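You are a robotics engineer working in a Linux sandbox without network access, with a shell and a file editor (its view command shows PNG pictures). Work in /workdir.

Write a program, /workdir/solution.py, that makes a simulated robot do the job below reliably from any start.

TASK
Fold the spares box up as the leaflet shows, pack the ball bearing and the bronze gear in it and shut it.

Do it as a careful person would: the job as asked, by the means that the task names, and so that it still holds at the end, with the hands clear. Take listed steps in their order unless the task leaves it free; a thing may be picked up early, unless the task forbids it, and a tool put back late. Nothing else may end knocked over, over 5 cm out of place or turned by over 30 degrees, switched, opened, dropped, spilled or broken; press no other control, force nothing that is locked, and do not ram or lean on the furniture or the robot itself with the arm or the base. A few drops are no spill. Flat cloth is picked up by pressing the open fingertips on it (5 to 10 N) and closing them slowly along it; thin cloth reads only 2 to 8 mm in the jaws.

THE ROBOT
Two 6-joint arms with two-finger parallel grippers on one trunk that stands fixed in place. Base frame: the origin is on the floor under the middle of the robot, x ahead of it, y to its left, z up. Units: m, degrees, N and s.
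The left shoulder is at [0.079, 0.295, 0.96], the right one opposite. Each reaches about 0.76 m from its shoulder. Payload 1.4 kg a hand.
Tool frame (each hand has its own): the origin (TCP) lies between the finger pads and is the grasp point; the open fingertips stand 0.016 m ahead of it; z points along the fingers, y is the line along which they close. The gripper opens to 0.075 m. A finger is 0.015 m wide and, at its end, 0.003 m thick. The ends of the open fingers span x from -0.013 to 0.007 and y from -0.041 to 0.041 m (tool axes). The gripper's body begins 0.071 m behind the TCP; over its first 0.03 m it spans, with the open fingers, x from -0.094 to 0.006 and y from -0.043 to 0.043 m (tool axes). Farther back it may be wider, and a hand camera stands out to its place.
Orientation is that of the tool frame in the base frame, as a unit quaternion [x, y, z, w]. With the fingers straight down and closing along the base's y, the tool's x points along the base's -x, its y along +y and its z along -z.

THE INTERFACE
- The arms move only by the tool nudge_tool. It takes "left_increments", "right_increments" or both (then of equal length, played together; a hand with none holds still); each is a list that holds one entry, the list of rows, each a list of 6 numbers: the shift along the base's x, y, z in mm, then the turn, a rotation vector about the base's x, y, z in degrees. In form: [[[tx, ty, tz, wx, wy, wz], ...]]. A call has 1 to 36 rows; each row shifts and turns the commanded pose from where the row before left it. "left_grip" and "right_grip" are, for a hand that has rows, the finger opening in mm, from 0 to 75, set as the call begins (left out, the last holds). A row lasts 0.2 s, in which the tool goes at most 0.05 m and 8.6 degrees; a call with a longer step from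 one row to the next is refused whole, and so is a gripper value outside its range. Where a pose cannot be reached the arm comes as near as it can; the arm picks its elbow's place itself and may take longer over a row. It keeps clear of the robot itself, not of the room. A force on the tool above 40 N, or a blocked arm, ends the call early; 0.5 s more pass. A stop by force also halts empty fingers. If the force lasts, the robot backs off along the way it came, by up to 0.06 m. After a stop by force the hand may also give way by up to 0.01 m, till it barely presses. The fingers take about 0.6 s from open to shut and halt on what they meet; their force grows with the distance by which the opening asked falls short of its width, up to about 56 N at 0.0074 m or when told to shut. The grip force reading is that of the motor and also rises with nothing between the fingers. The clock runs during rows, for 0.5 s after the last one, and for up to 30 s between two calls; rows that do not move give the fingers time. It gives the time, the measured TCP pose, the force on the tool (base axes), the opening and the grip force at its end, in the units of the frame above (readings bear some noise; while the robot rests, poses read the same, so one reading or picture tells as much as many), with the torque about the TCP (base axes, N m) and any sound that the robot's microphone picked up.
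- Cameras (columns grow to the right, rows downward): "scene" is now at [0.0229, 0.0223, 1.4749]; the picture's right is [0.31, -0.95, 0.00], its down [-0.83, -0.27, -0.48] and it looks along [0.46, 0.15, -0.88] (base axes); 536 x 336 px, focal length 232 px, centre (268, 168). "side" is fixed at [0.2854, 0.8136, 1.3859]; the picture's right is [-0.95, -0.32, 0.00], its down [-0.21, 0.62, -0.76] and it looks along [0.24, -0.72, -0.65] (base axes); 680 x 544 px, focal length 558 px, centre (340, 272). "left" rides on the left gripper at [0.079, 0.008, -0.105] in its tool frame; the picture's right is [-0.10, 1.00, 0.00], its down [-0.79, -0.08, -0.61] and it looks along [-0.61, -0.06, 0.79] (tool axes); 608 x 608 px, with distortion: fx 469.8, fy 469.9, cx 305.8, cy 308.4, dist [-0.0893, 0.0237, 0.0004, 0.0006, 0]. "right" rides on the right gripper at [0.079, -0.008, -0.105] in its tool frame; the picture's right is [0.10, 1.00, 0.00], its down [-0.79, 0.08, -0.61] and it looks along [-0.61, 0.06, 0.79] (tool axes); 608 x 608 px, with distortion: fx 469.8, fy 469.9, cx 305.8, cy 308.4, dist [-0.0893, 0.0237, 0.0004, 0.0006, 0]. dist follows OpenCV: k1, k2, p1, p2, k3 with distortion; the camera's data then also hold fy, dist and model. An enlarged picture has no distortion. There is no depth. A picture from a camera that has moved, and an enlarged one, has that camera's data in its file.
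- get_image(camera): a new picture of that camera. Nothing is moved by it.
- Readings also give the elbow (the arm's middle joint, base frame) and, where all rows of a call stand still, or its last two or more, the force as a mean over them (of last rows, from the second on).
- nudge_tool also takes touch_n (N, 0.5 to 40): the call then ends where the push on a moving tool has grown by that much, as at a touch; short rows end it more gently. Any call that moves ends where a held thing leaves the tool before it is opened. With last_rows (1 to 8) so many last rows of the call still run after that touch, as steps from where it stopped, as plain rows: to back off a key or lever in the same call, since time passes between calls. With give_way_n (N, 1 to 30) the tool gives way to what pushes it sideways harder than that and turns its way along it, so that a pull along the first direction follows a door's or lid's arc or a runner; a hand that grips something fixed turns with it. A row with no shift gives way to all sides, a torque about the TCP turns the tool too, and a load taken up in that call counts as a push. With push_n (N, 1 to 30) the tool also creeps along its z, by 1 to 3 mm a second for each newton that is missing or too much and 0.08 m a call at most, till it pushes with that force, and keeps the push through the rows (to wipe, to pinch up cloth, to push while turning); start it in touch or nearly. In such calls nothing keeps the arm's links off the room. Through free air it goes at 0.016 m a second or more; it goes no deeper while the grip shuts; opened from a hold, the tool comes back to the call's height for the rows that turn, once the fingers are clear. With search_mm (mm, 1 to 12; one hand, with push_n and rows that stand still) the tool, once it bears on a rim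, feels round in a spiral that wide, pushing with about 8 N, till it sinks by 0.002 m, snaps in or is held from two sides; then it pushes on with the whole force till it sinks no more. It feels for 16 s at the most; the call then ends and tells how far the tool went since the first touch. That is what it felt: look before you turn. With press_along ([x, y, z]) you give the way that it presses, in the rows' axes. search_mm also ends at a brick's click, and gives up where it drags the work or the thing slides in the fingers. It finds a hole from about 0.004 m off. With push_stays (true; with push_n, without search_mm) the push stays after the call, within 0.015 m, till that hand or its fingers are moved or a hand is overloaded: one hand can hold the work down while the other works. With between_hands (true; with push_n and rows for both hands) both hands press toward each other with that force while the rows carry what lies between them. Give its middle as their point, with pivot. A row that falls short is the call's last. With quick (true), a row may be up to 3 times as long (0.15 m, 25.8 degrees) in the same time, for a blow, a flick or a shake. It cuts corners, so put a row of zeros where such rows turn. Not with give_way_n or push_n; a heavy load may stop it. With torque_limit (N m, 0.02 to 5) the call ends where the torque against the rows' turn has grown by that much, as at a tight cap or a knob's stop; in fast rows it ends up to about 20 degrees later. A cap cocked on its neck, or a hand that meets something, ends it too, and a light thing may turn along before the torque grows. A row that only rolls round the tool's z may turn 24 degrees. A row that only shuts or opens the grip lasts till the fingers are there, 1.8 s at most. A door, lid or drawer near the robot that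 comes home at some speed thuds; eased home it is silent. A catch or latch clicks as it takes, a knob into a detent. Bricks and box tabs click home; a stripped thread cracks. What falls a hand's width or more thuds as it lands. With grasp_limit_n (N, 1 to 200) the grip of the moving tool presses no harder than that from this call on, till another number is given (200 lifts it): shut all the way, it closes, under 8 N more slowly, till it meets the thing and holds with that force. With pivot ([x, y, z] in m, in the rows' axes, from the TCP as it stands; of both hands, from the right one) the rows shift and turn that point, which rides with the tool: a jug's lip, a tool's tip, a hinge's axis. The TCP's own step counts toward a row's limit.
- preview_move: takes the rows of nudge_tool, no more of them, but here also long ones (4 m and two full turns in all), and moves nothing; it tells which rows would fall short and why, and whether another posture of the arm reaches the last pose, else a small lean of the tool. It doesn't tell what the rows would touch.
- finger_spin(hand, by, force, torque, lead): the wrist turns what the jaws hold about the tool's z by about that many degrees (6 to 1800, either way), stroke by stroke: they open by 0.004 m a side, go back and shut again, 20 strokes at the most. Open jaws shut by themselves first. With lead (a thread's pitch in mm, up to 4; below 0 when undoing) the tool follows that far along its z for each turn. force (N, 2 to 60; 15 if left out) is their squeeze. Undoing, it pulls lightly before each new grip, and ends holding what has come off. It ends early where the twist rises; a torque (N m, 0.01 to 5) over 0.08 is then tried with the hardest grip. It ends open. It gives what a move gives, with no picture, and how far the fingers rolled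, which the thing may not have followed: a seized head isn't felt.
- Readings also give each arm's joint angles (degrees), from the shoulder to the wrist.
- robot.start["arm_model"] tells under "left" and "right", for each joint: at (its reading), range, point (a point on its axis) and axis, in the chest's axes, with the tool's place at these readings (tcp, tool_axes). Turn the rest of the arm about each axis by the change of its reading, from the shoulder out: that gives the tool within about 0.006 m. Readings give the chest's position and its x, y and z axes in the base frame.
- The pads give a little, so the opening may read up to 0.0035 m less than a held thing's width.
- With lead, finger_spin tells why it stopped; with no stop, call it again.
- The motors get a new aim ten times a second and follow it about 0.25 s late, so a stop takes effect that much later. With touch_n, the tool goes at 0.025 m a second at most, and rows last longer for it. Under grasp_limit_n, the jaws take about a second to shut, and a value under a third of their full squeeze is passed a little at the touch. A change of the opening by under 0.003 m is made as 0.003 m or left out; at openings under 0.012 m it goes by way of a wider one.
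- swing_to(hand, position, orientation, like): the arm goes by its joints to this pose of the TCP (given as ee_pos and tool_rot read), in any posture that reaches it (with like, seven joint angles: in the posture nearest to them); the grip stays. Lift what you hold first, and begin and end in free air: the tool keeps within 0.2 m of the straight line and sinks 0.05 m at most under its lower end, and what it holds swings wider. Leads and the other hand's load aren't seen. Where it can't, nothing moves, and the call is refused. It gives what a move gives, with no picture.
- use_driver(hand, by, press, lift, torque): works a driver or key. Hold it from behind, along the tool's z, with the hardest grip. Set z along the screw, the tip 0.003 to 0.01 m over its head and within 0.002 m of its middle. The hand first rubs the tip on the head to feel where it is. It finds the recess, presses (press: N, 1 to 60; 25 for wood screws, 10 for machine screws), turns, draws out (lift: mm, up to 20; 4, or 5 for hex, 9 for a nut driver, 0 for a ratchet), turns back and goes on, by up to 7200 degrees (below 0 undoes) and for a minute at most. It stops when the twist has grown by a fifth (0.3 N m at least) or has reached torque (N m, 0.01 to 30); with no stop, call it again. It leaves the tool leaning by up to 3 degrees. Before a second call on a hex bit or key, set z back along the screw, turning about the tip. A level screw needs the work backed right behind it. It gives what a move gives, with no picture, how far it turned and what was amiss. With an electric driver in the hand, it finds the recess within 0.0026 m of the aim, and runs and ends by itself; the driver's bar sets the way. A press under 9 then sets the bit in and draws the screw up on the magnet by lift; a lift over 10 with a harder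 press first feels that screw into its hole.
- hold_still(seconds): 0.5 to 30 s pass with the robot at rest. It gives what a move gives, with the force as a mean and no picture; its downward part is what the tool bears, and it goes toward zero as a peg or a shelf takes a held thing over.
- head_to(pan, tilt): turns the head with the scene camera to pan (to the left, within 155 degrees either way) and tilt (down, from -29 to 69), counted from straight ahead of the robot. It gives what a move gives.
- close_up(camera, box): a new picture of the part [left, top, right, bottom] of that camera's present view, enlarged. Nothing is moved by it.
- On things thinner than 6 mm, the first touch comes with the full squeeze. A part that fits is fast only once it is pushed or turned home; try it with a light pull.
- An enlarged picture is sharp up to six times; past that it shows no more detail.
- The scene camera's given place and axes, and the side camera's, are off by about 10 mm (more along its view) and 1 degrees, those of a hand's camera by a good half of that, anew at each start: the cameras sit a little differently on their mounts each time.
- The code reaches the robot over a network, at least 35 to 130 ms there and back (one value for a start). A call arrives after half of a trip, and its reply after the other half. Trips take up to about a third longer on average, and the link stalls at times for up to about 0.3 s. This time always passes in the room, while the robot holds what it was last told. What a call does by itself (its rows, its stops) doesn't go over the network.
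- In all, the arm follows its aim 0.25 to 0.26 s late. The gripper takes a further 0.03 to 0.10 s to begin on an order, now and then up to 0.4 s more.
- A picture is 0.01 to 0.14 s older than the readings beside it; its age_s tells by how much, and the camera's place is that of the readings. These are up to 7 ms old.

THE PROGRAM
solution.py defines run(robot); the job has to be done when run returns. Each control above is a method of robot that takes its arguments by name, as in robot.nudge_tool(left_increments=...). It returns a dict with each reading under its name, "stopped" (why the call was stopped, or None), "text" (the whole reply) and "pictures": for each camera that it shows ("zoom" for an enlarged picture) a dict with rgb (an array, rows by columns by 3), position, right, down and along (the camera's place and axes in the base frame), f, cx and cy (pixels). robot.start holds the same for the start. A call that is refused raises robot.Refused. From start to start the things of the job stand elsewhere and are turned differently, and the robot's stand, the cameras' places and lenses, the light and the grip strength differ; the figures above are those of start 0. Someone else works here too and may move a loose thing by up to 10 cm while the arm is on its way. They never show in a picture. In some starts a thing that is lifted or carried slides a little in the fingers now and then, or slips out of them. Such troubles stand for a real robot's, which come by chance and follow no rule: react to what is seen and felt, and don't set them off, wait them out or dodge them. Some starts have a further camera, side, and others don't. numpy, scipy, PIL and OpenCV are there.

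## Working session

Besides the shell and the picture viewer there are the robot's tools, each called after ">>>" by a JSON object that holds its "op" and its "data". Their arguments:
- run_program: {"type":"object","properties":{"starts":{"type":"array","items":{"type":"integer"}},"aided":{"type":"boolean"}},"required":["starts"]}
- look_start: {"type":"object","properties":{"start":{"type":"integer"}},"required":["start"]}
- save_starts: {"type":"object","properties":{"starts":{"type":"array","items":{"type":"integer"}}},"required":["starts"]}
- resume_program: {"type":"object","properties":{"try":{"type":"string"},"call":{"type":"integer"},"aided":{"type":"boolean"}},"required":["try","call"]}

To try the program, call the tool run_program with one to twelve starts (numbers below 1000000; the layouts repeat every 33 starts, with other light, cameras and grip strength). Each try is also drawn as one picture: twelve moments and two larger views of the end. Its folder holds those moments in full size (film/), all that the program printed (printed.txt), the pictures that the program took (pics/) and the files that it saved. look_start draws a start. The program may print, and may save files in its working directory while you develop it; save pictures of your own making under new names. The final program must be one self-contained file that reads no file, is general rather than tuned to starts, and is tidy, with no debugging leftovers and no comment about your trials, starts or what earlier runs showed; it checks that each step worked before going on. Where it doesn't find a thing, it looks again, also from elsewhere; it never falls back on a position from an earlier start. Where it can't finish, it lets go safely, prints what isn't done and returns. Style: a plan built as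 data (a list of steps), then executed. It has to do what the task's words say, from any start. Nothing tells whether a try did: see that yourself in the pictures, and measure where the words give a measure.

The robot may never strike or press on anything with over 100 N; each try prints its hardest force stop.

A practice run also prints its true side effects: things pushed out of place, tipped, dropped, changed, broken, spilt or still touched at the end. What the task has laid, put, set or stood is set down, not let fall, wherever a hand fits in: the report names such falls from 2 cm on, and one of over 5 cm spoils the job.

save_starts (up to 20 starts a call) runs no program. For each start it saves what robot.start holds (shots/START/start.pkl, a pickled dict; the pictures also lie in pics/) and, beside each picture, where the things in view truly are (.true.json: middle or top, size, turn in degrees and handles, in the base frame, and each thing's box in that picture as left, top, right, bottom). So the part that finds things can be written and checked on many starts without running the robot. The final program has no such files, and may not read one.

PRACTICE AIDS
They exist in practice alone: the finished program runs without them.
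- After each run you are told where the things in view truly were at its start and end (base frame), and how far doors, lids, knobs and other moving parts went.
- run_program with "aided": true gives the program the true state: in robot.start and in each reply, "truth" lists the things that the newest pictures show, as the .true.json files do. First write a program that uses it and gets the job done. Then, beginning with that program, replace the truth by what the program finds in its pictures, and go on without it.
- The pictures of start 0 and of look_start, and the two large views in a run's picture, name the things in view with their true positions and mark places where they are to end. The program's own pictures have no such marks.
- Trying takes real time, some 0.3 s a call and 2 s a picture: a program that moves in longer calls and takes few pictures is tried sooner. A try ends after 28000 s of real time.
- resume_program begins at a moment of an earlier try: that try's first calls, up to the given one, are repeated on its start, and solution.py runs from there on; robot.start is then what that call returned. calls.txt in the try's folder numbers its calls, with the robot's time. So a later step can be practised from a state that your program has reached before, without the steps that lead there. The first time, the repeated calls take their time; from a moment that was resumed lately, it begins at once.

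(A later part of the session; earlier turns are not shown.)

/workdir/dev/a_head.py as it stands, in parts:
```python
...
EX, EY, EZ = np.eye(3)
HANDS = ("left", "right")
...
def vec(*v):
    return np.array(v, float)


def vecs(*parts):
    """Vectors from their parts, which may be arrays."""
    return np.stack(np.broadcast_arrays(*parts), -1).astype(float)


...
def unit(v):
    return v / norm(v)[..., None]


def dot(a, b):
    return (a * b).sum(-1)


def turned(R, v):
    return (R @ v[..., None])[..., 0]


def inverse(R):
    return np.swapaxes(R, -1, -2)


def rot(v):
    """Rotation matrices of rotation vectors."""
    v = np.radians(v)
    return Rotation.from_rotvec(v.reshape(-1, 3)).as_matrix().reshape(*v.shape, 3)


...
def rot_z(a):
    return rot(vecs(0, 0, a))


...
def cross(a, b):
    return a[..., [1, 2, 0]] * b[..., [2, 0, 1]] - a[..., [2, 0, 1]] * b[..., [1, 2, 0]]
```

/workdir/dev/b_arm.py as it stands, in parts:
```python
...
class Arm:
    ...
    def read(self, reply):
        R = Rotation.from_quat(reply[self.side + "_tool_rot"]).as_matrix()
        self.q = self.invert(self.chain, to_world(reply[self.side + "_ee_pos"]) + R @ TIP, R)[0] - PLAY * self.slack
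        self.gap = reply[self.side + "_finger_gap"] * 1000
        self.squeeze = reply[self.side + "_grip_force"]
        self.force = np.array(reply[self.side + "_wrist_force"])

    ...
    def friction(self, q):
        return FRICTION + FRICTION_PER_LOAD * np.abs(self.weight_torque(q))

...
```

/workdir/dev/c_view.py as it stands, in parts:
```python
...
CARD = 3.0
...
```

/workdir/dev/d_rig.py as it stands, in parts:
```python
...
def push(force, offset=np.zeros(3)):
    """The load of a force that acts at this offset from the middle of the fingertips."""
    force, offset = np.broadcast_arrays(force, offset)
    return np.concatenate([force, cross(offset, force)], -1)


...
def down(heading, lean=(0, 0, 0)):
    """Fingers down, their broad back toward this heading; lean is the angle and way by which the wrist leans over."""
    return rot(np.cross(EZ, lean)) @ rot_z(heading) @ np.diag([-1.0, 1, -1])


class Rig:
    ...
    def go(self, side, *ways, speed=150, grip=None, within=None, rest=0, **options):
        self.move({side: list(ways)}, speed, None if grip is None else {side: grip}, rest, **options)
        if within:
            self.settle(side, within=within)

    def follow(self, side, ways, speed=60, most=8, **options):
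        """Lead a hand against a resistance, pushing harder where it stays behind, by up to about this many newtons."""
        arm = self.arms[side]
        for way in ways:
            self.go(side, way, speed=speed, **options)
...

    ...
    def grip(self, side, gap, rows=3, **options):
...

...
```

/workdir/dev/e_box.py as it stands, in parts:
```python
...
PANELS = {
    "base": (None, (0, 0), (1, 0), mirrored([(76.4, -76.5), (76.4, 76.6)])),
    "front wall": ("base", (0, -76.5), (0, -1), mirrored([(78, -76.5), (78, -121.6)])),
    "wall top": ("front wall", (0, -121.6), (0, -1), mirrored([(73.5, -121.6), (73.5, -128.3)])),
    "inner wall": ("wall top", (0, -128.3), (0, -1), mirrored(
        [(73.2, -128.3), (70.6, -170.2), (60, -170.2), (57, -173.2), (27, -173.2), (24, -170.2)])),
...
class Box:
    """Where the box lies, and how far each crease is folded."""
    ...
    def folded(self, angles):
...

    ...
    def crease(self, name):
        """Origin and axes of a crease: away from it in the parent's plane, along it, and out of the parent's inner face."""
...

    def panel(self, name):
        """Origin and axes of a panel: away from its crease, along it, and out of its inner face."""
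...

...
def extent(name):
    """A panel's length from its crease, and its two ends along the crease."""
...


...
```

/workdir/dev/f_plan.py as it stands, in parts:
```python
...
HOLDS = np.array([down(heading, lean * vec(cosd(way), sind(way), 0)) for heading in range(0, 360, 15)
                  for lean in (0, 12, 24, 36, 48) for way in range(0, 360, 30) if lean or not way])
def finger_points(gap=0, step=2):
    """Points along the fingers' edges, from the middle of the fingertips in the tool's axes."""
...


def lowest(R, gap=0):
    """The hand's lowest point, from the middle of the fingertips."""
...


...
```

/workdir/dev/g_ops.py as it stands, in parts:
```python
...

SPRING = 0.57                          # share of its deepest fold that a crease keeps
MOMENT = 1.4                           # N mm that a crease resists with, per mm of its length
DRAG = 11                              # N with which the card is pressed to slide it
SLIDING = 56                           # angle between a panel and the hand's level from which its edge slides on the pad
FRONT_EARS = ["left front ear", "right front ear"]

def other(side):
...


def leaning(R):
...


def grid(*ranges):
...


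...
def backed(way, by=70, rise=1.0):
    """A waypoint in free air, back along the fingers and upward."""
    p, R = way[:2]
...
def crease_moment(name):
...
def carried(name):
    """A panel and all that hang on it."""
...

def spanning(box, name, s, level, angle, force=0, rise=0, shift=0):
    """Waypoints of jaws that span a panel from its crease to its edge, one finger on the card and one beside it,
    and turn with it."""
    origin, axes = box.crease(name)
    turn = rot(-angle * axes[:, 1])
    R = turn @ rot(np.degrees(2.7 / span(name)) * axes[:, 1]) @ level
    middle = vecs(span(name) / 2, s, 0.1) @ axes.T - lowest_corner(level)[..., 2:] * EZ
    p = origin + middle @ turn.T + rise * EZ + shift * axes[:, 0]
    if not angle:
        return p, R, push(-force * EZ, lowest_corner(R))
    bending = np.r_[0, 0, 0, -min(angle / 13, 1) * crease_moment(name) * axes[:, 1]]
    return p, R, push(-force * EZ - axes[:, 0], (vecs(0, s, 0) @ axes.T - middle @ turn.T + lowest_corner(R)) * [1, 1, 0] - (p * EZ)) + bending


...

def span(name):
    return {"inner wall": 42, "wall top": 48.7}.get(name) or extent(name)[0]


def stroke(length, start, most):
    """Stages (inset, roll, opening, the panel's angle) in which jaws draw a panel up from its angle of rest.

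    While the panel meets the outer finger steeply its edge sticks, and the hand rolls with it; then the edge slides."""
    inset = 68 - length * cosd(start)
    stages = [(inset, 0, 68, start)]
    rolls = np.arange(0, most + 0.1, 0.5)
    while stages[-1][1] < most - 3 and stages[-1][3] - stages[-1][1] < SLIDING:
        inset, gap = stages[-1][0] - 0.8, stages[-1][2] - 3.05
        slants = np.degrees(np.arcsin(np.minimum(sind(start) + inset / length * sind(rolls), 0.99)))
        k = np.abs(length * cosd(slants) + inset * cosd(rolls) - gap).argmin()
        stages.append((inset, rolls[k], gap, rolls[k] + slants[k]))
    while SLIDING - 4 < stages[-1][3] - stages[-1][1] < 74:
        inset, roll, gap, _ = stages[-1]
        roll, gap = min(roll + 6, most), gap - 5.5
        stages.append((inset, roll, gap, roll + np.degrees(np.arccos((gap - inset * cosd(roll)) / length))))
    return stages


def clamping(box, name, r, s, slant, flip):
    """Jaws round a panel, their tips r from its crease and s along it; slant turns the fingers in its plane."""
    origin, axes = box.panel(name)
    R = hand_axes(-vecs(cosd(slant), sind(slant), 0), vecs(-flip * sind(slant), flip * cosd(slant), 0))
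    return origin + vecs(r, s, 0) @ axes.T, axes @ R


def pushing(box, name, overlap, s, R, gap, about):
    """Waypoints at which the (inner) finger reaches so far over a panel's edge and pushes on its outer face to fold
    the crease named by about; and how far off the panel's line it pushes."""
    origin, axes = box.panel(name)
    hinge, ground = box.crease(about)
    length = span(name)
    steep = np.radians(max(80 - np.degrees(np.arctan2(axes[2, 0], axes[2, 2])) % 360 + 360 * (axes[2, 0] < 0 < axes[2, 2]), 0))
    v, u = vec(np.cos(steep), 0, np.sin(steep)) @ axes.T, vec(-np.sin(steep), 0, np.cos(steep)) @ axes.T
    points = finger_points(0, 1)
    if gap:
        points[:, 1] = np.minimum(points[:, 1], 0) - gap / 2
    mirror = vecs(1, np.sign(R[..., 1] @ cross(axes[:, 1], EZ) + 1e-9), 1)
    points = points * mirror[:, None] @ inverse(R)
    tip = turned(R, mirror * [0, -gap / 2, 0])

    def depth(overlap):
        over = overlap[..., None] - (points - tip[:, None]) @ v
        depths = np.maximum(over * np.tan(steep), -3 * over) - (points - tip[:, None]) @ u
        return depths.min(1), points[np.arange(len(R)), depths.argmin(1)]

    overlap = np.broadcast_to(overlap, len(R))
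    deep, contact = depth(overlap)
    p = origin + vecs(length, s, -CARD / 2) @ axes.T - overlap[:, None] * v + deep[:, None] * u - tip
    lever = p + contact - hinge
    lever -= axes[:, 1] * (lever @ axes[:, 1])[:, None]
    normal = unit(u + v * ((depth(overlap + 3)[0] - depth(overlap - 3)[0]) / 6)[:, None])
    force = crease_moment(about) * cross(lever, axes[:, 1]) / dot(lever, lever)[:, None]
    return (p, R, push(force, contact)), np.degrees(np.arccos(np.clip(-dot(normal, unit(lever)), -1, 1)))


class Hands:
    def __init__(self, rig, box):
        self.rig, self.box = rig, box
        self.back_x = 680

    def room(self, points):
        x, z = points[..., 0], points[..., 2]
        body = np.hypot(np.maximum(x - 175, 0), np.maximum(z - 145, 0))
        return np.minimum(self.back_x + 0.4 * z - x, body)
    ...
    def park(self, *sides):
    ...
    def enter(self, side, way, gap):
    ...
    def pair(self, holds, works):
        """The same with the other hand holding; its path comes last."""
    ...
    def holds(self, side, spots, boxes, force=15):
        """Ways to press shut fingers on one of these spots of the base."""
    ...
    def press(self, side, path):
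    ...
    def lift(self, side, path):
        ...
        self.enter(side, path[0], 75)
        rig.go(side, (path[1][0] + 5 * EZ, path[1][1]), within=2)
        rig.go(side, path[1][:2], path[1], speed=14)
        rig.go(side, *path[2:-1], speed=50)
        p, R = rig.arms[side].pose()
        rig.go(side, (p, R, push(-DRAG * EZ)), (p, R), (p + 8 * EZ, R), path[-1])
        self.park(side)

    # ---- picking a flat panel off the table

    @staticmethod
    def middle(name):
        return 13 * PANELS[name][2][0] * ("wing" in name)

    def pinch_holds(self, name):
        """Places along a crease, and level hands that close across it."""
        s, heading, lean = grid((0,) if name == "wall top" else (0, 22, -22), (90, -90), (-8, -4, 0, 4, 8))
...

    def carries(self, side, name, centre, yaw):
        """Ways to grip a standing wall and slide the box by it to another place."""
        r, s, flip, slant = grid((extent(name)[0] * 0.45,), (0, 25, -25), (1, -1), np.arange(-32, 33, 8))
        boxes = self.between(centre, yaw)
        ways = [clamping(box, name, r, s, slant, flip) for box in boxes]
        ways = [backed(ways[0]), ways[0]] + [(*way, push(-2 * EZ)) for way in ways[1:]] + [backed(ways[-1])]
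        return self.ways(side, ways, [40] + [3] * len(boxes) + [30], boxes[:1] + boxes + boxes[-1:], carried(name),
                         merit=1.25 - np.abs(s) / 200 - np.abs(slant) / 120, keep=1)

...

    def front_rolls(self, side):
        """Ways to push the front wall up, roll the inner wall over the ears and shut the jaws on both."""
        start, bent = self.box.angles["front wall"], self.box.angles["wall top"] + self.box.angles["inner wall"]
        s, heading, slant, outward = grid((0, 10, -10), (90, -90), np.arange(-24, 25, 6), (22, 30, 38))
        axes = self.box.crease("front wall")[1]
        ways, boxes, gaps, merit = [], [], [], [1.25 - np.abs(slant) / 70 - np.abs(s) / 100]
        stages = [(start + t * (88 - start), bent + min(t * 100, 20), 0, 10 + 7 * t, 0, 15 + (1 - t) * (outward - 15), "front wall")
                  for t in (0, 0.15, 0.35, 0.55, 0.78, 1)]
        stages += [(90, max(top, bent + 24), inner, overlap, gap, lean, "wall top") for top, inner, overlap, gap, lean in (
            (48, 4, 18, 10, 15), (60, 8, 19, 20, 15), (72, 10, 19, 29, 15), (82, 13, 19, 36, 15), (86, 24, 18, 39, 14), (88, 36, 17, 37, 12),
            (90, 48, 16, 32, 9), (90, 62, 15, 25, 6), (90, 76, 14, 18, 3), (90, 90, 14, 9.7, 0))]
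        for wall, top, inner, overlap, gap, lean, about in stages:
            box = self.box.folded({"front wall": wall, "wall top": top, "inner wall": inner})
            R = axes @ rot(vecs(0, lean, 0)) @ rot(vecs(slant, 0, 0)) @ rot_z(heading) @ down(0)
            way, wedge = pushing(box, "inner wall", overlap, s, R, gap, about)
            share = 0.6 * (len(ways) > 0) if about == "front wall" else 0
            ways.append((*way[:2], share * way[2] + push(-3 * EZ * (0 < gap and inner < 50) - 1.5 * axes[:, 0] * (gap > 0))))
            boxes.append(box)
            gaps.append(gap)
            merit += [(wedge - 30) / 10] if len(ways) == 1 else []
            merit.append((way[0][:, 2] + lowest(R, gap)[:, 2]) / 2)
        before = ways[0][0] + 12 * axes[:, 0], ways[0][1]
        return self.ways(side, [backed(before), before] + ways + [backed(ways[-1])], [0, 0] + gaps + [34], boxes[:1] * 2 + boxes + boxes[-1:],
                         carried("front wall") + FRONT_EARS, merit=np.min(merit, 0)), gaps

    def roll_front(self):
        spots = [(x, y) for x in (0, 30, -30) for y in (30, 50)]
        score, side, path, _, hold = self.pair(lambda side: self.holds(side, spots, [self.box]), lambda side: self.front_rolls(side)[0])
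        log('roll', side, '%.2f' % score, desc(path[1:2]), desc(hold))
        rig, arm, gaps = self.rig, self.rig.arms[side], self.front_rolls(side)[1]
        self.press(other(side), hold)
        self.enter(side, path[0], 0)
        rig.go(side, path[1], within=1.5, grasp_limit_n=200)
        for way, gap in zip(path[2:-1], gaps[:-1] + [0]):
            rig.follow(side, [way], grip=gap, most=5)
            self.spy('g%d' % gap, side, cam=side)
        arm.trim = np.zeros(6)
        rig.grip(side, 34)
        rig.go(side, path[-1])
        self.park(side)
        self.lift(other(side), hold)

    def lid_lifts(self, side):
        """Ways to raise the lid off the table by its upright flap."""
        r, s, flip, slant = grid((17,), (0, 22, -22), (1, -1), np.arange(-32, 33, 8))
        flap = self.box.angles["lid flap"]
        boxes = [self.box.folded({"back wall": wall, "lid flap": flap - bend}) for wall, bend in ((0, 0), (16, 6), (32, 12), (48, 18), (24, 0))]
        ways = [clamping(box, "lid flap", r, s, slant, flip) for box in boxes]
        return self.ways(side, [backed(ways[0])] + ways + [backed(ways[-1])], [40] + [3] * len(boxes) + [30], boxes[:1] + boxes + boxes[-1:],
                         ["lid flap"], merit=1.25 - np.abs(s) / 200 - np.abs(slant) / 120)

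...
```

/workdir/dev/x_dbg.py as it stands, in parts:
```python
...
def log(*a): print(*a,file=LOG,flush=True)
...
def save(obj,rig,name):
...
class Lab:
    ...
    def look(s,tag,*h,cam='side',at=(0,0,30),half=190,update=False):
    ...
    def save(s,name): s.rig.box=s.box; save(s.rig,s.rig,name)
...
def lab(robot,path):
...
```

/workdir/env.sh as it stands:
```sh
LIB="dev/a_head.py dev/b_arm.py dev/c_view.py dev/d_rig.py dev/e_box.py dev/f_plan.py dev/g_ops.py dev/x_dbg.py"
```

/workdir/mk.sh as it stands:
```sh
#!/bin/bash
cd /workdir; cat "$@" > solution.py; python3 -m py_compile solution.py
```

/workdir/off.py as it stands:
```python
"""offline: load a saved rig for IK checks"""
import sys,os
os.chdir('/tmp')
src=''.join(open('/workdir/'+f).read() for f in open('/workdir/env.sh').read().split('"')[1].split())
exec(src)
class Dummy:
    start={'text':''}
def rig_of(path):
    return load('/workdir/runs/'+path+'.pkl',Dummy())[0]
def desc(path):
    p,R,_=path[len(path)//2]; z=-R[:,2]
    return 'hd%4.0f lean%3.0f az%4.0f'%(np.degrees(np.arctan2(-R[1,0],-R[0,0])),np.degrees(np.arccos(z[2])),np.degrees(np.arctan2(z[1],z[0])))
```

```bash
cd /workdir; python3 - <<'E'
s=open('dev/g_ops.py').read()
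a=s.index('class Hands:')
s=s[:a]+'''def scooping(box, name, s, R, about, thrust):
    """Waypoints at which the shut fingers' tip bears on a panel's edge with this thrust and lifts it by friction."""
    origin, axes = box.panel(name)
    hinge, ground = box.crease(about)
    tips = finger_points()[finger_points()[:, 2] == 0] @ inverse(R)
    low = lowest(R)
    ahead = (tips @ -ground[:, 0]).max(1) + low @ ground[:, 0]
    contact = low + CARD / 2 * EZ - ahead[:, None] * ground[:, 0]
    edge = origin + vecs(span(name), s, 0) @ axes.T
    lever = origin + span(name) * axes[:, 0] - hinge
    lever -= ground[:, 1] * (lever @ ground[:, 1])
    lifting = min(box.angles[about] / 13, 1) * 0.8 * crease_moment(about) * cross(lever, ground[:, 1]) / dot(lever, lever)
    return edge - contact, R, push(lifting - thrust * unit(lever), contact)


'''+s[a:]
a=s.index('    def front_rolls'); b=s.index('    def lid_lifts')
s=s[:a]+'''    def front_rolls(self, side):
        """Ways to scoop the front wall up, roll the inner wall over the ears and shut the jaws on both."""
        s, heading, slant = grid((0, 10, -10), (90, -90), np.arange(-12, 13, 6))
        axes = self.box.crease("front wall")[1]

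        def hand(lean):
            return axes @ rot(vecs(0, lean, 0)) @ rot(vecs(slant, 0, 0)) @ rot_z(heading) @ down(0)

        boxes = [self.box.folded({"front wall": wall}) for wall in (0, 7, 16, 28)]
        ways = [scooping(box, "inner wall", s, hand(15), "front wall", thrust) for box, thrust in zip(boxes, (7, 7, 6, 4))]
        gaps = [0] * len(ways)
        for wall, top, inner, overlap, gap, lean, force in (
                (42, 6, 5, 6, 0, 15, (-3, 0.5)), (60, 6, 5, 12, 0, 15, (-2.2, 0.5)), (78, 6, 5, 15, 0, 15, (-2, 0.3)), (92, 14, 10, 17, 0, 15, (-4, -1)),
                (92, 32, 10, 18, 0, 15, (-3, -2)), (91, 48, 10, 18, 10, 15, (-2, -3)), (90, 62, 10, 19, 20, 15, (-1.5, -3)),
                (90, 74, 11, 19, 29, 15, (-1.5, -3)), (90, 82, 13, 19, 36, 15, (-1.5, -3)), (90, 86, 24, 18, 39, 14, (-1.5, -3)),
                (90, 88, 36, 17, 37, 12, (-1.5, -3)), (90, 90, 48, 16, 32, 9, (-1.5, -3)), (90, 90, 62, 15, 25, 6, (-1.5, 0)),
                (90, 90, 76, 14, 18, 3, (-1.5, 0)), (90, 90, 90, 14, 9.7, 0, (-1.5, 0))):
            boxes.append(self.box.folded({"front wall": wall, "wall top": top, "inner wall": inner}))
            way, _ = pushing(boxes[-1], "inner wall", overlap, s, hand(lean), gap, "front wall")
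            ways.append((*way[:2], push(force[0] * axes[:, 0] + force[1] * EZ)))
            gaps.append(gap)
        before = ways[0][0] + 8 * axes[:, 0], ways[0][1]
        return self.ways(side, [backed(before), before] + ways + [backed(ways[-1])], [0, 0] + gaps + [34], boxes[:1] * 2 + boxes + boxes[-1:],
                         carried("front wall") + FRONT_EARS, merit=1.25 - np.abs(slant) / 40 - np.abs(s) / 100), gaps

    def scoop(self, side, path):
        """Set the fingertips on the table beside an edge, press them to it and lift it."""
        rig, (p, R, _) = self.rig, path[1]
        self.enter(side, path[0], 0)
        rig.go(side, (p + 5 * EZ, R), within=2, grasp_limit_n=200)
        rig.go(side, (p, R), (p, R, push(-4 * EZ)), speed=14)
        self.spy('down', side, cam=side)
        rig.go(side, (*path[2][:2], push(-3 * EZ)), (*path[2][:2], path[2][2] + push(-3 * EZ)), speed=14)
        self.spy('pressed', side, cam=side)
        for way in path[3:6]:
            rig.go(side, way, speed=30)
            self.spy('lift', side, cam=side)

    def roll_front(self):
        spots = [(x, y) for x in (0, 30, -30) for y in (30, 50)]
        score, side, path, _, hold = self.pair(lambda side: self.holds(side, spots, [self.box]), lambda side: self.front_rolls(side)[0])
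        log('roll', side, '%.2f' % score, desc(path[1:2]), desc(hold))
        rig, arm, gaps = self.rig, self.rig.arms[side], self.front_rolls(side)[1]
        self.press(other(side), hold)
        self.scoop(side, path)
        for way, gap in zip(path[6:-1], gaps[4:-1] + [0]):
            rig.follow(side, [way], grip=gap, most=5)
            self.spy('g%d' % gap, side, cam=side)
        arm.trim = np.zeros(6)
        rig.grip(side, 34)
        rig.go(side, path[-1])
        self.park(side)
        self.lift(other(side), hold)

'''+s[b:]
open('dev/g_ops.py','w').write(s)
E
cat > dev/h9.py <<'E'
DEBUG=1
def run(robot):
    L,H,see=lab(robot,'056_start6/ears')
    see('start')
    try:
        H.roll_front(); see('rolled')
        L.save('rolled'); L.look('p')
    except Exception as e:
        import traceback; log('FAILED',traceback.format_exc()[-600:]); L.look('f')
E
. ./env.sh; ./mk.sh $LIB dev/h9.py; cat > /tmp/t.py <<'E'
exec(open('/workdir/off.py').read())
rig=rig_of('056_start6/ears'); H=Hands(rig,rig.box)
print(rig.arms['left'].limits.T, rig.arms['right'].limits.T)
for side in HANDS:
    w,g=H.front_rolls(side); print(side,w.score[:3],w.marks[:1])
    if len(w.score):
        for p,R,l in w.path(0): print(rot_z(-H.box.yaw)@(p-H.box.centre), rot_z(-H.box.yaw)@l[:3])
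E
python3 /tmp/t.py
```

```text
[[-148.  -88.    2.  -88.    2. -118.]
 [ 173.  118.  175.   88.  178.  118.]] [[-148.  -88.    2.  -88.    2. -118.]
 [ 173.  118.  175.   88.  178.  118.]]
left [] []
right [1.  1.  0.9] [[1.  1.  1.3 1.3]]
[  -7.5 -190.    71.3] [0. 0. 0.]
[  -3.8 -180.9    2. ] [0. 0. 0.]
[  -3.8 -172.9    2. ] [ 0.   7.  -0.1]
[  -3.8 -172.1   13.4] [-0.   7.1  0.1]
[  -3.8 -169.    27.8] [0.  6.3 0.1]
[  -3.8 -161.5   46. ] [-0.   4.4 -0.3]
[ -10.  -143.    62.8] [0.  3.  0.5]
[ -10.  -118.8   73.4] [-0.   2.2  0.5]
[-10.  -91.1  79.2] [0.  2.  0.3]
[-10.  -65.6  77.2] [ 0.  4. -1.]
[-10.  -56.9  71.7] [ 0.  3. -2.]
[-10.  -56.4  64.5] [ 0.  2. -3.]
[-10.  -59.1  56.5] [ 0.   1.5 -3. ]
[-10.  -61.3  48.9] [ 0.   1.5 -3. ]
[-10.  -64.2  43. ] [ 0.   1.5 -3. ]
[-10.  -65.5  36.1] [ 0.   1.5 -3. ]
[-10.  -66.1  30.6] [ 0.   1.5 -3. ]
[-10.  -66.8  26. ] [ 0.   1.5 -3. ]
[-10.  -68.   22.3] [0.  1.5 0. ]
[-10.  -70.4  19.4] [0.  1.5 0. ]
[-10.  -73.1  18.6] [0.  1.5 0. ]
[-13.7 -73.1  88.5] [0. 0. 0.]
```

>>> {"op": "resume_program", "data": {"try": "056_start6", "call": 707, "aided": true}}

```text
start 6: the program ran to its end; ended at 944 s after 89 calls; force stops 0; side effects: none; picture: runs/059_start6/film.png
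truly, at the start (base frame, m): spares box middle [0.448, 0.044, 0.741], turned -16.0 degrees; ball bearing middle [0.58, -0.178, 0.749], turned -97.0 degrees; spares box inside top [0.449, 0.046, 0.743], turned -16.0 degrees; bronze gear middle [0.361, -0.182, 0.748], turned 30.0 degrees; spares box left side middle [0.353, 0.072, 0.741], turned to 0.0 degrees (shut 90.0, open 0.0); spares box left back ear middle [0.382, 0.167, 0.741], turned to 0.0 degrees (shut 90.0, open 0.0); spares box inner wall middle [0.406, -0.101, 0.741], turned to 0.0 degrees (shut 90.0, open 0.0); spares box left front ear middle [0.325, -0.026, 0.741], turned to -0.0 degrees (shut 90.0, open 0.0); spares box wall top middle [0.413, -0.076, 0.741], turned to -0.0 degrees (shut 90.0, open 0.0); spares box front wall middle [0.42, -0.051, 0.741], turned to -0.0 degrees (shut 90.0, open 0.0); spares box back wall middle [0.477, 0.139, 0.741], turned to -0.0 degrees (shut 90.0, open 0.0); spares box left lid wing middle [0.419, 0.257, 0.741], turned to 0.0 degrees (shut 90.0, open 0.0); spares box right front ear middle [0.515, -0.082, 0.741], turned to -0.0 degrees (shut 90.0, open 0.0); spares box lid middle [0.503, 0.229, 0.741], turned to 0.0 degrees (shut 90.0, open 0.0); spares box right side middle [0.544, 0.016, 0.741], turned to 0.0 degrees (shut 90.0, open 0.0); spares box right back ear middle [0.571, 0.111, 0.741], turned to 0.0 degrees (shut 90.0, open 0.0)
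truly, at the end (base frame, m): spares box middle [0.418, 0.065, 0.741], turned 11.0 degrees; ball bearing middle [0.58, -0.178, 0.749], turned -97.0 degrees; spares box inside top [0.418, 0.067, 0.743], turned 11.0 degrees; bronze gear middle [0.361, -0.182, 0.748], turned 30.0 degrees; spares box lid flap middle [0.363, 0.342, 0.742], turned to 0.0 degrees (shut 90.0, open 0.0); spares box left lid wing middle [0.292, 0.24, 0.742], turned to 0.1 degrees (shut 90.0, open 0.0); spares box lid middle [0.38, 0.255, 0.742], turned to -0.2 degrees (shut 90.0, open 0.0); spares box left back ear middle [0.344, 0.13, 0.771], turned to 77.5 degrees (shut 90.0, open 0.0); spares box right lid wing middle [0.467, 0.275, 0.742], turned to 0.4 degrees (shut 90.0, open 0.0); spares box back wall middle [0.399, 0.162, 0.742], turned to 0.1 degrees (shut 90.0, open 0.0); spares box right back ear middle [0.46, 0.154, 0.77], turned to 77.0 degrees (shut 90.0, open 0.0); black thumb nut middle [0.395, 0.573, 0.747], turned -90.0 degrees; priming bung middle [0.33, 0.605, 0.756], turned -90.0 degrees; spares box left side middle [0.336, 0.049, 0.763], turned to 71.5 degrees (shut 90.0, open 0.0); pump vane middle [0.465, 0.568, 0.758], turned 0.0 degrees; spares box inner wall middle [0.437, -0.03, 0.809], turned to 1.6 degrees (shut 90.0, open 0.0)
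truly, parts that move: spares box left side turns from 90 (shut) to 0 (open) degrees: 0 at the start, 0 to 74.7 on the way, 71.5 at the end; spares box left back ear turns from 90 (shut) to 0 (open) degrees: 0 at the start, 0 to 77.5 on the way, 77.5 at the end; spares box inner wall turns from 90 (shut) to 0 (open) degrees: 0 at the start, 0 to 13.2 on the way, 1.6 at the end; spares box left front ear turns from 90 (shut) to 0 (open) degrees: -0 at the start, -0 to 149.3 on the way, 88.2 at the end; spares box wall top turns from 90 (shut) to 0 (open) degrees: -0 at the start, -0 to 64.6 on the way, 35 at the end; spares box front wall turns from 90 (shut) to 0 (open) degrees: -0 at the start, -0 to 103.2 on the way, 59.4 at the end; spares box back wall turns from 90 (shut) to 0 (open) degrees: -0 at the start, -0.1 to 0.2 on the way, 0.1 at the end; spares box left lid wing turns from 90 (shut) to 0 (open) degrees: 0 at the start, 0 to 0.1 on the way, 0.1 at the end
```

```bash
cd /workdir; ./L 60 | sed 's/RBE [0-9?]* LBE [0-9?]* //'
```

```text
/workdir/runs/059_start6
711 868 start box [418, 65, 2] 11.0 RS 76? LS 68 RFE 70? LFE 75? IW 1
roll right 0.94 hd  10 lean 16 az-101 hd  60 lean  0 az-180
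729 897.1 h00 down R p[  -6.2 -181.9    1. ] e[-2.4 -1.1 -1. ] F[-0.9 -0.5  9.5] g0.0 box [418, 65, 1] 11.0 RS 76 LS 68 RFE 70 LFE 75 IW 1
732 899.4 h01 pressed R p[  -5.9 -171.9    1.9] e[-2.1  1.  -0.1] F[-0.6 -8.1  4.8] g0.0 box [418, 65, 1] 11.0 RS 76 LS 68 RFE 70 LFE 75 IW 1
735 901.1 h02 lift R p[  -5.4 -171.1   11.4] e[-1.6  0.9 -2. ] F[ 1.7 -7.8 -1.4] g0.0 box [418, 65, 1] 11.0 RS 76 LS 68 RFE 70 LFE 75 FW 4 TOP 2 IW 2
738 903.0 h03 lift R p[  -5.6 -167.4   28.2] e[-1.8  1.7  0.3] F[ 1.3 -5.7 -0.3] g0.0 box [418, 65, 1] 11.0 RS 76 LS 68 RFE 70 LFE 75 FW 10 TOP 8 IW 7
741 905.0 h04 lift R p[  -5.6 -160.4   45. ] e[-1.8  1.2 -0.9] F[ 0.9 -4.1 -1.2] g0.0 box [418, 65, 1] 11.0 RS 76 LS 68 RFE 70 LFE 75 FW 18 TOP 11 IW 10
744 906.9 h05 g0 R p[  -6.4 -145.1   67.2] e[ 3.6 -2.1  4.3] F[ 1.4 -4.2 -0.6] g0.0 box [418, 65, 1] 11.0 RS 76 LS 68 RFE 70 LFE 75 FW 34 TOP 11 IW 10
747 908.8 h06 g0 R p[  -7.5 -127.1   80.2] e[ 2.5 -8.3  6.8] F[-1.1 -5.9  4.7] g0.0 box [418, 65, 1] 11.0 RS 75 LS 68 RFE 72 LFE 75 FW 45 TOP 15 IW 13
750 910.7 h07 g0 R p[-15.9 -87.6  71.1] e[-5.9  3.5 -8.1] F[-2.6 -3.7  0.9] g0.0 box [418, 65, 1] 11.0 RS 72 LS 68 RFE 85 LFE 84 FW 77 TOP 13 IW 5
753 912.5 h08 g0 R p[-14.9 -60.3  72.9] e[-4.9  5.3 -4.3] F[-2.8 -5.   0.2] g0.0 box [418, 65, 1] 11.0 RS 72 LS 68 RFE 112 LFE 107 FW 96 TOP 16 IW 7
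756 914.0 h09 g0 R p[-14.7 -56.3  70.6] e[-4.7  0.6 -1.1] F[-4.  -5.3  3.4] g0.0 box [418, 65, 1] 11.0 RS 70 LS 68 RFE 116 LFE 110 FW 98 TOP 21 IW 10
759 915.5 h10 g10 R p[-15.1 -54.7  65. ] e[-5.1  1.6  0.5] F[-0.1 -2.   6.3] g9.9 box [418, 65, 1] 11.0 RS 68 LS 66 RFE 121 LFE 118 FW 100 TOP 32 IW 12
762 917.0 h11 g20 R p[-13.4 -55.1  60.1] e[-3.4  4.   3.6] F[-0.6 -1.4  6.4] g20.1 box [418, 65, 1] 11.0 RS 66 LS 66 RFE 125 LFE 125 FW 101 TOP 39 IW 12
765 918.5 h12 g29 R p[-12.6 -56.3  54.8] e[-2.6  5.   5.9] F[-2.  -0.4  7.9] g29.3 box [418, 65, 1] 11.0 RS 67 LS 67 RFE 132 LFE 132 FW 102 TOP 45 IW 12
768 919.9 h13 g36 R p[-12.1 -57.1  50.5] e[-2.1  7.1  7.5] F[-0.7  0.1 10.3] g36.5 box [418, 65, 1] 11.0 RS 69 LS 69 RFE 139 LFE 139 FW 103 TOP 50 IW 12
771 921.4 h14 g39 R p[-11.7 -57.2  48.7] e[-1.7  8.2 12.7] F[-5.2 -3.5 12.6] g39.5 box [418, 65, 1] 11.0 RS 70 LS 70 RFE 142 LFE 142 FW 103 TOP 52 IW 12
774 922.9 h15 g37 R p[-11.5 -56.3  49. ] e[-1.5  9.8 18.3] F[-5.8 -5.7 14.8] g36.9 box [418, 65, 1] 11.0 RS 71 LS 71 RFE 143 LFE 143 FW 103 TOP 53 IW 12
777 924.3 h16 g32 R p[-11.7 -54.3  49.4] e[-1.7 12.5 23.3] F[-4.6 -4.8 17.1] g31.9 box [418, 65, 1] 11.0 RS 72 LS 72 RFE 145 LFE 145 FW 103 TOP 55 IW 12
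780 925.8 h17 g25 R p[-11.2 -54.2  49.9] e[-1.2 13.8 27.6] F[-4.7 -4.4 17.1] g25.1 box [418, 65, 1] 11.0 RS 72 LS 72 RFE 147 LFE 147 FW 103 TOP 58 IW 11
783 927.5 h18 g18 R p[-10.7 -52.9  50.2] e[-0.7 17.5 30.9] F[-4.7 -3.3 18.4] g18.2 box [418, 65, 1] 11.0 RS 73 LS 73 RFE 148 LFE 148 FW 102 TOP 61 IW 8
786 928.9 h19 g0 R p[ -8.7 -50.1  51. ] e[ 1.3 23.  32.4] F[-3.6 -1.1 18.9] g0.0 box [418, 65, 1] 11.0 RS 74 LS 74 RFE 148 LFE 149 FW 101 TOP 64 IW 7
795 944 rolled box [418, 65, 1] 11.0 RS 74? LS 72 RFE 88? LFE 88? FW 59? TOP 35? IW 2
== saved rolled at call 795
796 944.1 h20 p box [418, 65, 1] 11.0 RS 74? LS 72 RFE 88? LFE 88? FW 59? TOP 35? IW 2
```

```bash
cd /workdir; ./M 4 0.55 1 4 7 8 10 12 15 20
```

```text
(no output)
```

View /tmp/m.png

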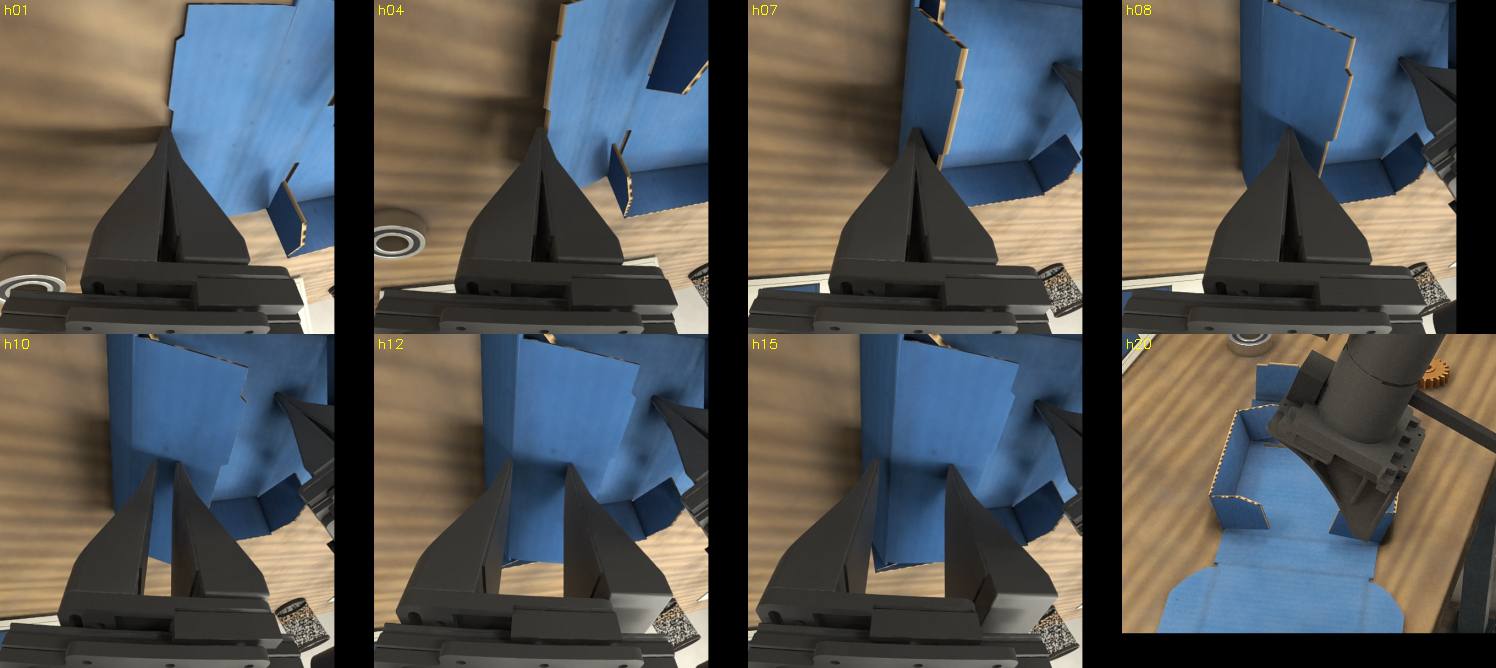

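```bash
cd /workdir; mkdir -p dev_old2; cp dev/[a-gx]_*.py dev_old2/
python3 - <<'E'
s=open('dev/g_ops.py').read()
def cut(a,b,new=''):
    global s
    i=s.index(a); j=s.index(b,i); s=s[:i]+new+s[j:]
cut('def spanning','def span(')
cut('def stroke','def clamping')
cut('def pushing','class Hands','''def scooping(box, name, s, R, about, thrust, gap=0):
    """Waypoints at which the fingers' tip bears on a panel's edge with this thrust and lifts it by friction."""
    origin, axes = box.panel(name)
    ground = box.crease(about)[1]
    points, low = finger_points(0, 1) @ inverse(R), lowest(R)
    over = points - low[:, None]
    lead = [np.where(over[..., 2] < height, over @ -ground[:, 0], -99).max(1) for height in (CARD, CARD + 9)]
    contact = low + CARD / 2 * EZ - lead[0][:, None] * ground[:, 0]
    edge = origin + vecs(span(name), s, -CARD / 2 * min(box.angles[about] / 40, 1)) @ axes.T
    along, across = levering(box, about, edge)
    load = push(min(box.angles[about] / 13, 1) * across - thrust * along, contact)
    return (edge - contact, R, load), np.degrees(np.arctan2(lead[1] - lead[0], 9))


def levering(box, about, point):
    """The direction from a crease to a point, and the force there that folds the crease."""
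    hinge, ground = box.crease(about)
    lever = point - hinge
    lever = lever - ground[:, 1] * (lever @ ground[:, 1])[..., None]
    return unit(lever), crease_moment(about) * cross(lever, ground[:, 1]) / dot(lever, lever)[..., None]


def pushing(box, name, overlap, s, R, about, gap=0):
    """Waypoints at which the (inner) finger reaches so far over a panel's edge and pushes on its outer face to fold
    the crease named by about."""
    origin, axes = box.panel(name)
    points = finger_points(0, 1)
    if gap:
        points[:, 1] = np.minimum(points[:, 1], 0) - gap / 2
    mirror = vecs(1, np.sign(R[..., 1] @ cross(axes[:, 1], EZ) + 1e-9), 1)
    points = points * mirror[:, None] @ inverse(R) @ axes
    tip = turned(R, mirror * [0, -gap / 2, 0]) @ axes
    lead = points[..., 2] - 3 * np.maximum(points[..., 0] - tip[:, :1] - overlap, 0)
    weight = np.exp(lead - lead.max(1, keepdims=True))
    contact = (points * weight[..., None]).sum(1) / weight.sum(1)[:, None]
    p = origin + vecs(span(name) - overlap - tip[:, 0], s - contact[:, 1], -CARD / 2 - lead.max(1)) @ axes.T
    contact = contact @ axes.T
    return p, R, push(levering(box, about, p + contact)[1], contact)


''')
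s=s.replace('''MOMENT = 1.4 ''','''MOMENT = 1.2 ''')
s=s.replace('''    return {"inner wall": 42, "wall top": 48.7}.get(name) or extent(name)[0]''','''    return 42 if name == "inner wall" else extent(name)[0]''')
s=s.replace('''SLIDING = 56                           # angle between a panel and the hand's level from which its edge slides on the pad
''','')
cut('    # ---- picking a flat panel','    def carries','''    # ---- folding a flat panel over

    @staticmethod
    def middle(name):
        return 13 * PANELS[name][2][0] * ("wing" in name)

    def folds(self, side, name, top):
        """Ways to scoop a flat panel off the table, push it over to this angle and let it come back."""
        R, s = HOLDS, self.middle(name)
        thrust = 2.4 * crease_moment(name) / span(name)
        scoops = (0, thrust), (10, thrust), (24, 0.85 * thrust), (42, 0.55 * thrust)
        pushes = (64, 4), (84, 10), (106, 12), (128, 12), (150, 12), (top, 11), (0.75 * top, 10), (SPRING * top - 15, 8)
        boxes = [self.box.folded({name: angle}) for angle, _ in scoops + pushes]
        ways, overhang = zip(*[scooping(box, name, s, R, name, thrust) for box, (_, thrust) in zip(boxes, scoops)])
        ways = list(ways) + [pushing(box, name, overlap, s, R, name) for box, (_, overlap) in zip(boxes[4:], pushes)]
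        before = ways[0][0] + 8 * self.box.crease(name)[1][:, 0], R
        ways = [backed(before), before] + ways[:-2] + [way[:2] for way in ways[-2:]] + [backed(ways[-1], 60, 3)]
        return self.ways(side, ways, 0, boxes[:1] * 2 + boxes + [self.box.folded({name: SPRING * top})], carried(name),
                         merit=np.minimum((11 - overhang[0]) / 8, 1.3 - leaning(R) / 80))

    def plan_fold(self, name, top):
        parent, crease, out, _ = PANELS[name]
        depth = 130 if "side" in name else 122
        along = vec(-out[1], out[0])
        spots = [crease + (self.middle(name) + s) * along - far * vec(*out) for s in (0, 14, -14) for far in (depth, depth - 14)]
        boxes = [self.box, self.box.folded({name: 90})]
        return self.pair(lambda side: self.holds(side, spots, boxes, 20), lambda side: self.folds(side, name, top))

    def fold(self, name, top):
        score, side, path, _, hold = self.plan_fold(name, top)
        log('fold', name, side, '%.2f' % score, desc(path[1:2]), desc(hold))
        rig = self.rig
        self.press(other(side), hold)
        self.scoop(side, path)
        for way in path[6:-3]:
            rig.follow(side, [way], most=5)
            self.spy('push', side, cam=side)
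        rig.arms[side].trim = np.zeros(6)
        rig.go(side, *path[-3:])
        self.park(side)
        self.lift(other(side), hold)

''')
s=s.replace('''ways = [scooping(box, "inner wall", s, hand(15), "front wall", thrust) for''','''ways = [scooping(box, "inner wall", s, hand(15), "front wall", thrust)[0] for''')
s=s.replace('''way, _ = pushing(boxes[-1], "inner wall", overlap, s, hand(lean), gap, "front wall")''','''way = pushing(boxes[-1], "inner wall", overlap, s, hand(lean), "front wall", gap)''')
s=s.replace("SPRING = 0.57","SPRING = 0.54")
open('dev/g_ops.py','w').write(s)
E
cat > an30.py <<'E'
exec(open('/workdir/off.py').read())
import time
rig=rig_of('056_start6/ears')
name=sys.argv[1]
for yaw in (-30,0,30):
  for y in (-60,60,180):
    o=[]
    for x in (380,430,480):
        c=vec(x,y)
        if 'wing' in name: c=c-(rot_z(yaw)@vec(0,200,0))[:2]
        H=Hands(rig,Box(c,yaw,{'left side':90} if name=='right side' else {})); H.back_x=700
        t=time.time(); r=H.plan_fold(name,170)
        o.append('%5.2f %s %s|%s'%(r[0],r[1][0],desc(r[2]).replace('lean',''),desc(r[4]).replace('lean','')) if r[1] else '  --')
    print(yaw,y,' || '.join(o),flush=True)
print(time.time()-t)
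E
(python3 an30.py 'left side' > /tmp/a.txt & python3 an30.py 'right side' > /tmp/b.txt; wait; cat /tmp/a.txt /tmp/b.txt)
```

```text
-30 -60  0.19 l hd  58  24 az  90|hd -30   0 az-180 ||  0.65 l hd-120  12 az 150|hd -75 nan az-180 ||  0.86 l hd-120  36 az 150|hd  60  12 az-120
-30 60  0.71 l hd  58  24 az  90|hd  15  12 az 180 ||  0.73 l hd  55  36 az 120|hd  75  12 az-120 ||  0.04 r hd 150  36 az-120|hd -42  24 az  90
-30 180 -0.34 r hd 111  36 az-120|hd  75   0 az-180 || -0.26 r hd 150  48 az-120|hd -75  12 az  90 ||  0.04 r hd 150  48 az-120|hd  91  12 az  60
0 -60  0.38 r hd  92  24 az-120|hd -69  36 az  60 ||  0.87 l hd -96  36 az 120|hd -75 nan az-180 ||  0.77 l hd-150  36 az 120|hd  75  12 az-120
0 60  0.37 r hd  92  24 az-120|hd  75  12 az  60 ||  0.87 r hd 111  36 az-120|hd -29  12 az  90 ||  0.61 r hd 138  36 az-120|hd -29  12 az 120
0 180 -0.19 r hd  96  36 az-120|hd  60   0 az-180 ||  0.80 r hd 111  36 az-120|hd  90   0 az-180 ||  0.86 r hd 138  36 az-120|hd  90   0 az-180
30 -60  0.90 r hd -58  24 az -90|hd -44  12 az  90 ||  0.41 r hd -58  24 az -90|hd   0  12 az 180 || -0.07 l hd-150  48 az 120|hd  74  24 az -90
30 60  0.42 r hd -58  24 az -90|hd  -0   0 az-180 ||  0.55 r hd -58  24 az -90|hd -15  12 az  90 ||  0.77 r hd 102  36 az 180|hd -28  24 az  90
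30 180 -0.03 r hd 122  24 az -90|hd -15   0 az-180 ||  0.90 r hd 120  24 az-150|hd  91  12 az  60 ||  0.86 r hd 120  36 az-150|hd  90   0 az-180
1.0532240867614746
-30 -60  0.87 r hd  12  36 az -90|hd  45   0 az-180 ||  0.93 r hd -16  24 az-120|hd  29  12 az  60 ||  0.85 r hd -30  36 az-120|hd -15  12 az  90
-30 60  1.02 r hd -28  24 az -90|hd  46  12 az 180 ||  0.87 r hd -18  36 az-120|hd  30   0 az-180 ||  0.69 r hd -42  36 az-120|hd  30   0 az-180
-30 180  0.87 r hd -18  36 az-120|hd  15   0 az-180 ||  0.63 r hd -42  36 az-120|hd  -0   0 az-180 ||   --
0 -60  0.42 r hd  12  36 az -90|hd  45  12 az-150 || -2.43 r hd -64  48 az-120|hd  29  12 az  60 || -2.33 r hd -64  48 az-120|hd  60   0 az-180
0 60  0.01 l hd  12  36 az  90|hd -31  12 az 180 || -2.63 l hd  64  48 az 120|hd -45  12 az -60 || -2.35 l hd  64  48 az 120|hd -31  12 az-150
0 180 -0.01 l hd  -0  48 az  90|hd -31  12 az 180 ||   -- ||   --
30 -60  1.02 l hd  28  24 az  90|hd -16  12 az-150 ||  1.02 l hd  30  24 az 120|hd -16  12 az-150 ||  0.86 l hd  30  36 az 120|hd  -1  12 az-150
30 60  1.02 l hd  30  24 az 120|hd -14  12 az -60 ||  0.99 l hd  30  24 az 120|hd  -0  12 az -90 ||  0.87 l hd  18  36 az 120|hd  14  12 az-120
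30 180  0.40 l hd  10  48 az  90|hd  32  24 az 180 || -3.15 l hd  30  12 az 120|hd  81  48 az 150 ||   --
0.5360488891601562<string>:12: RuntimeWarning: invalid value encountered in arccos
```

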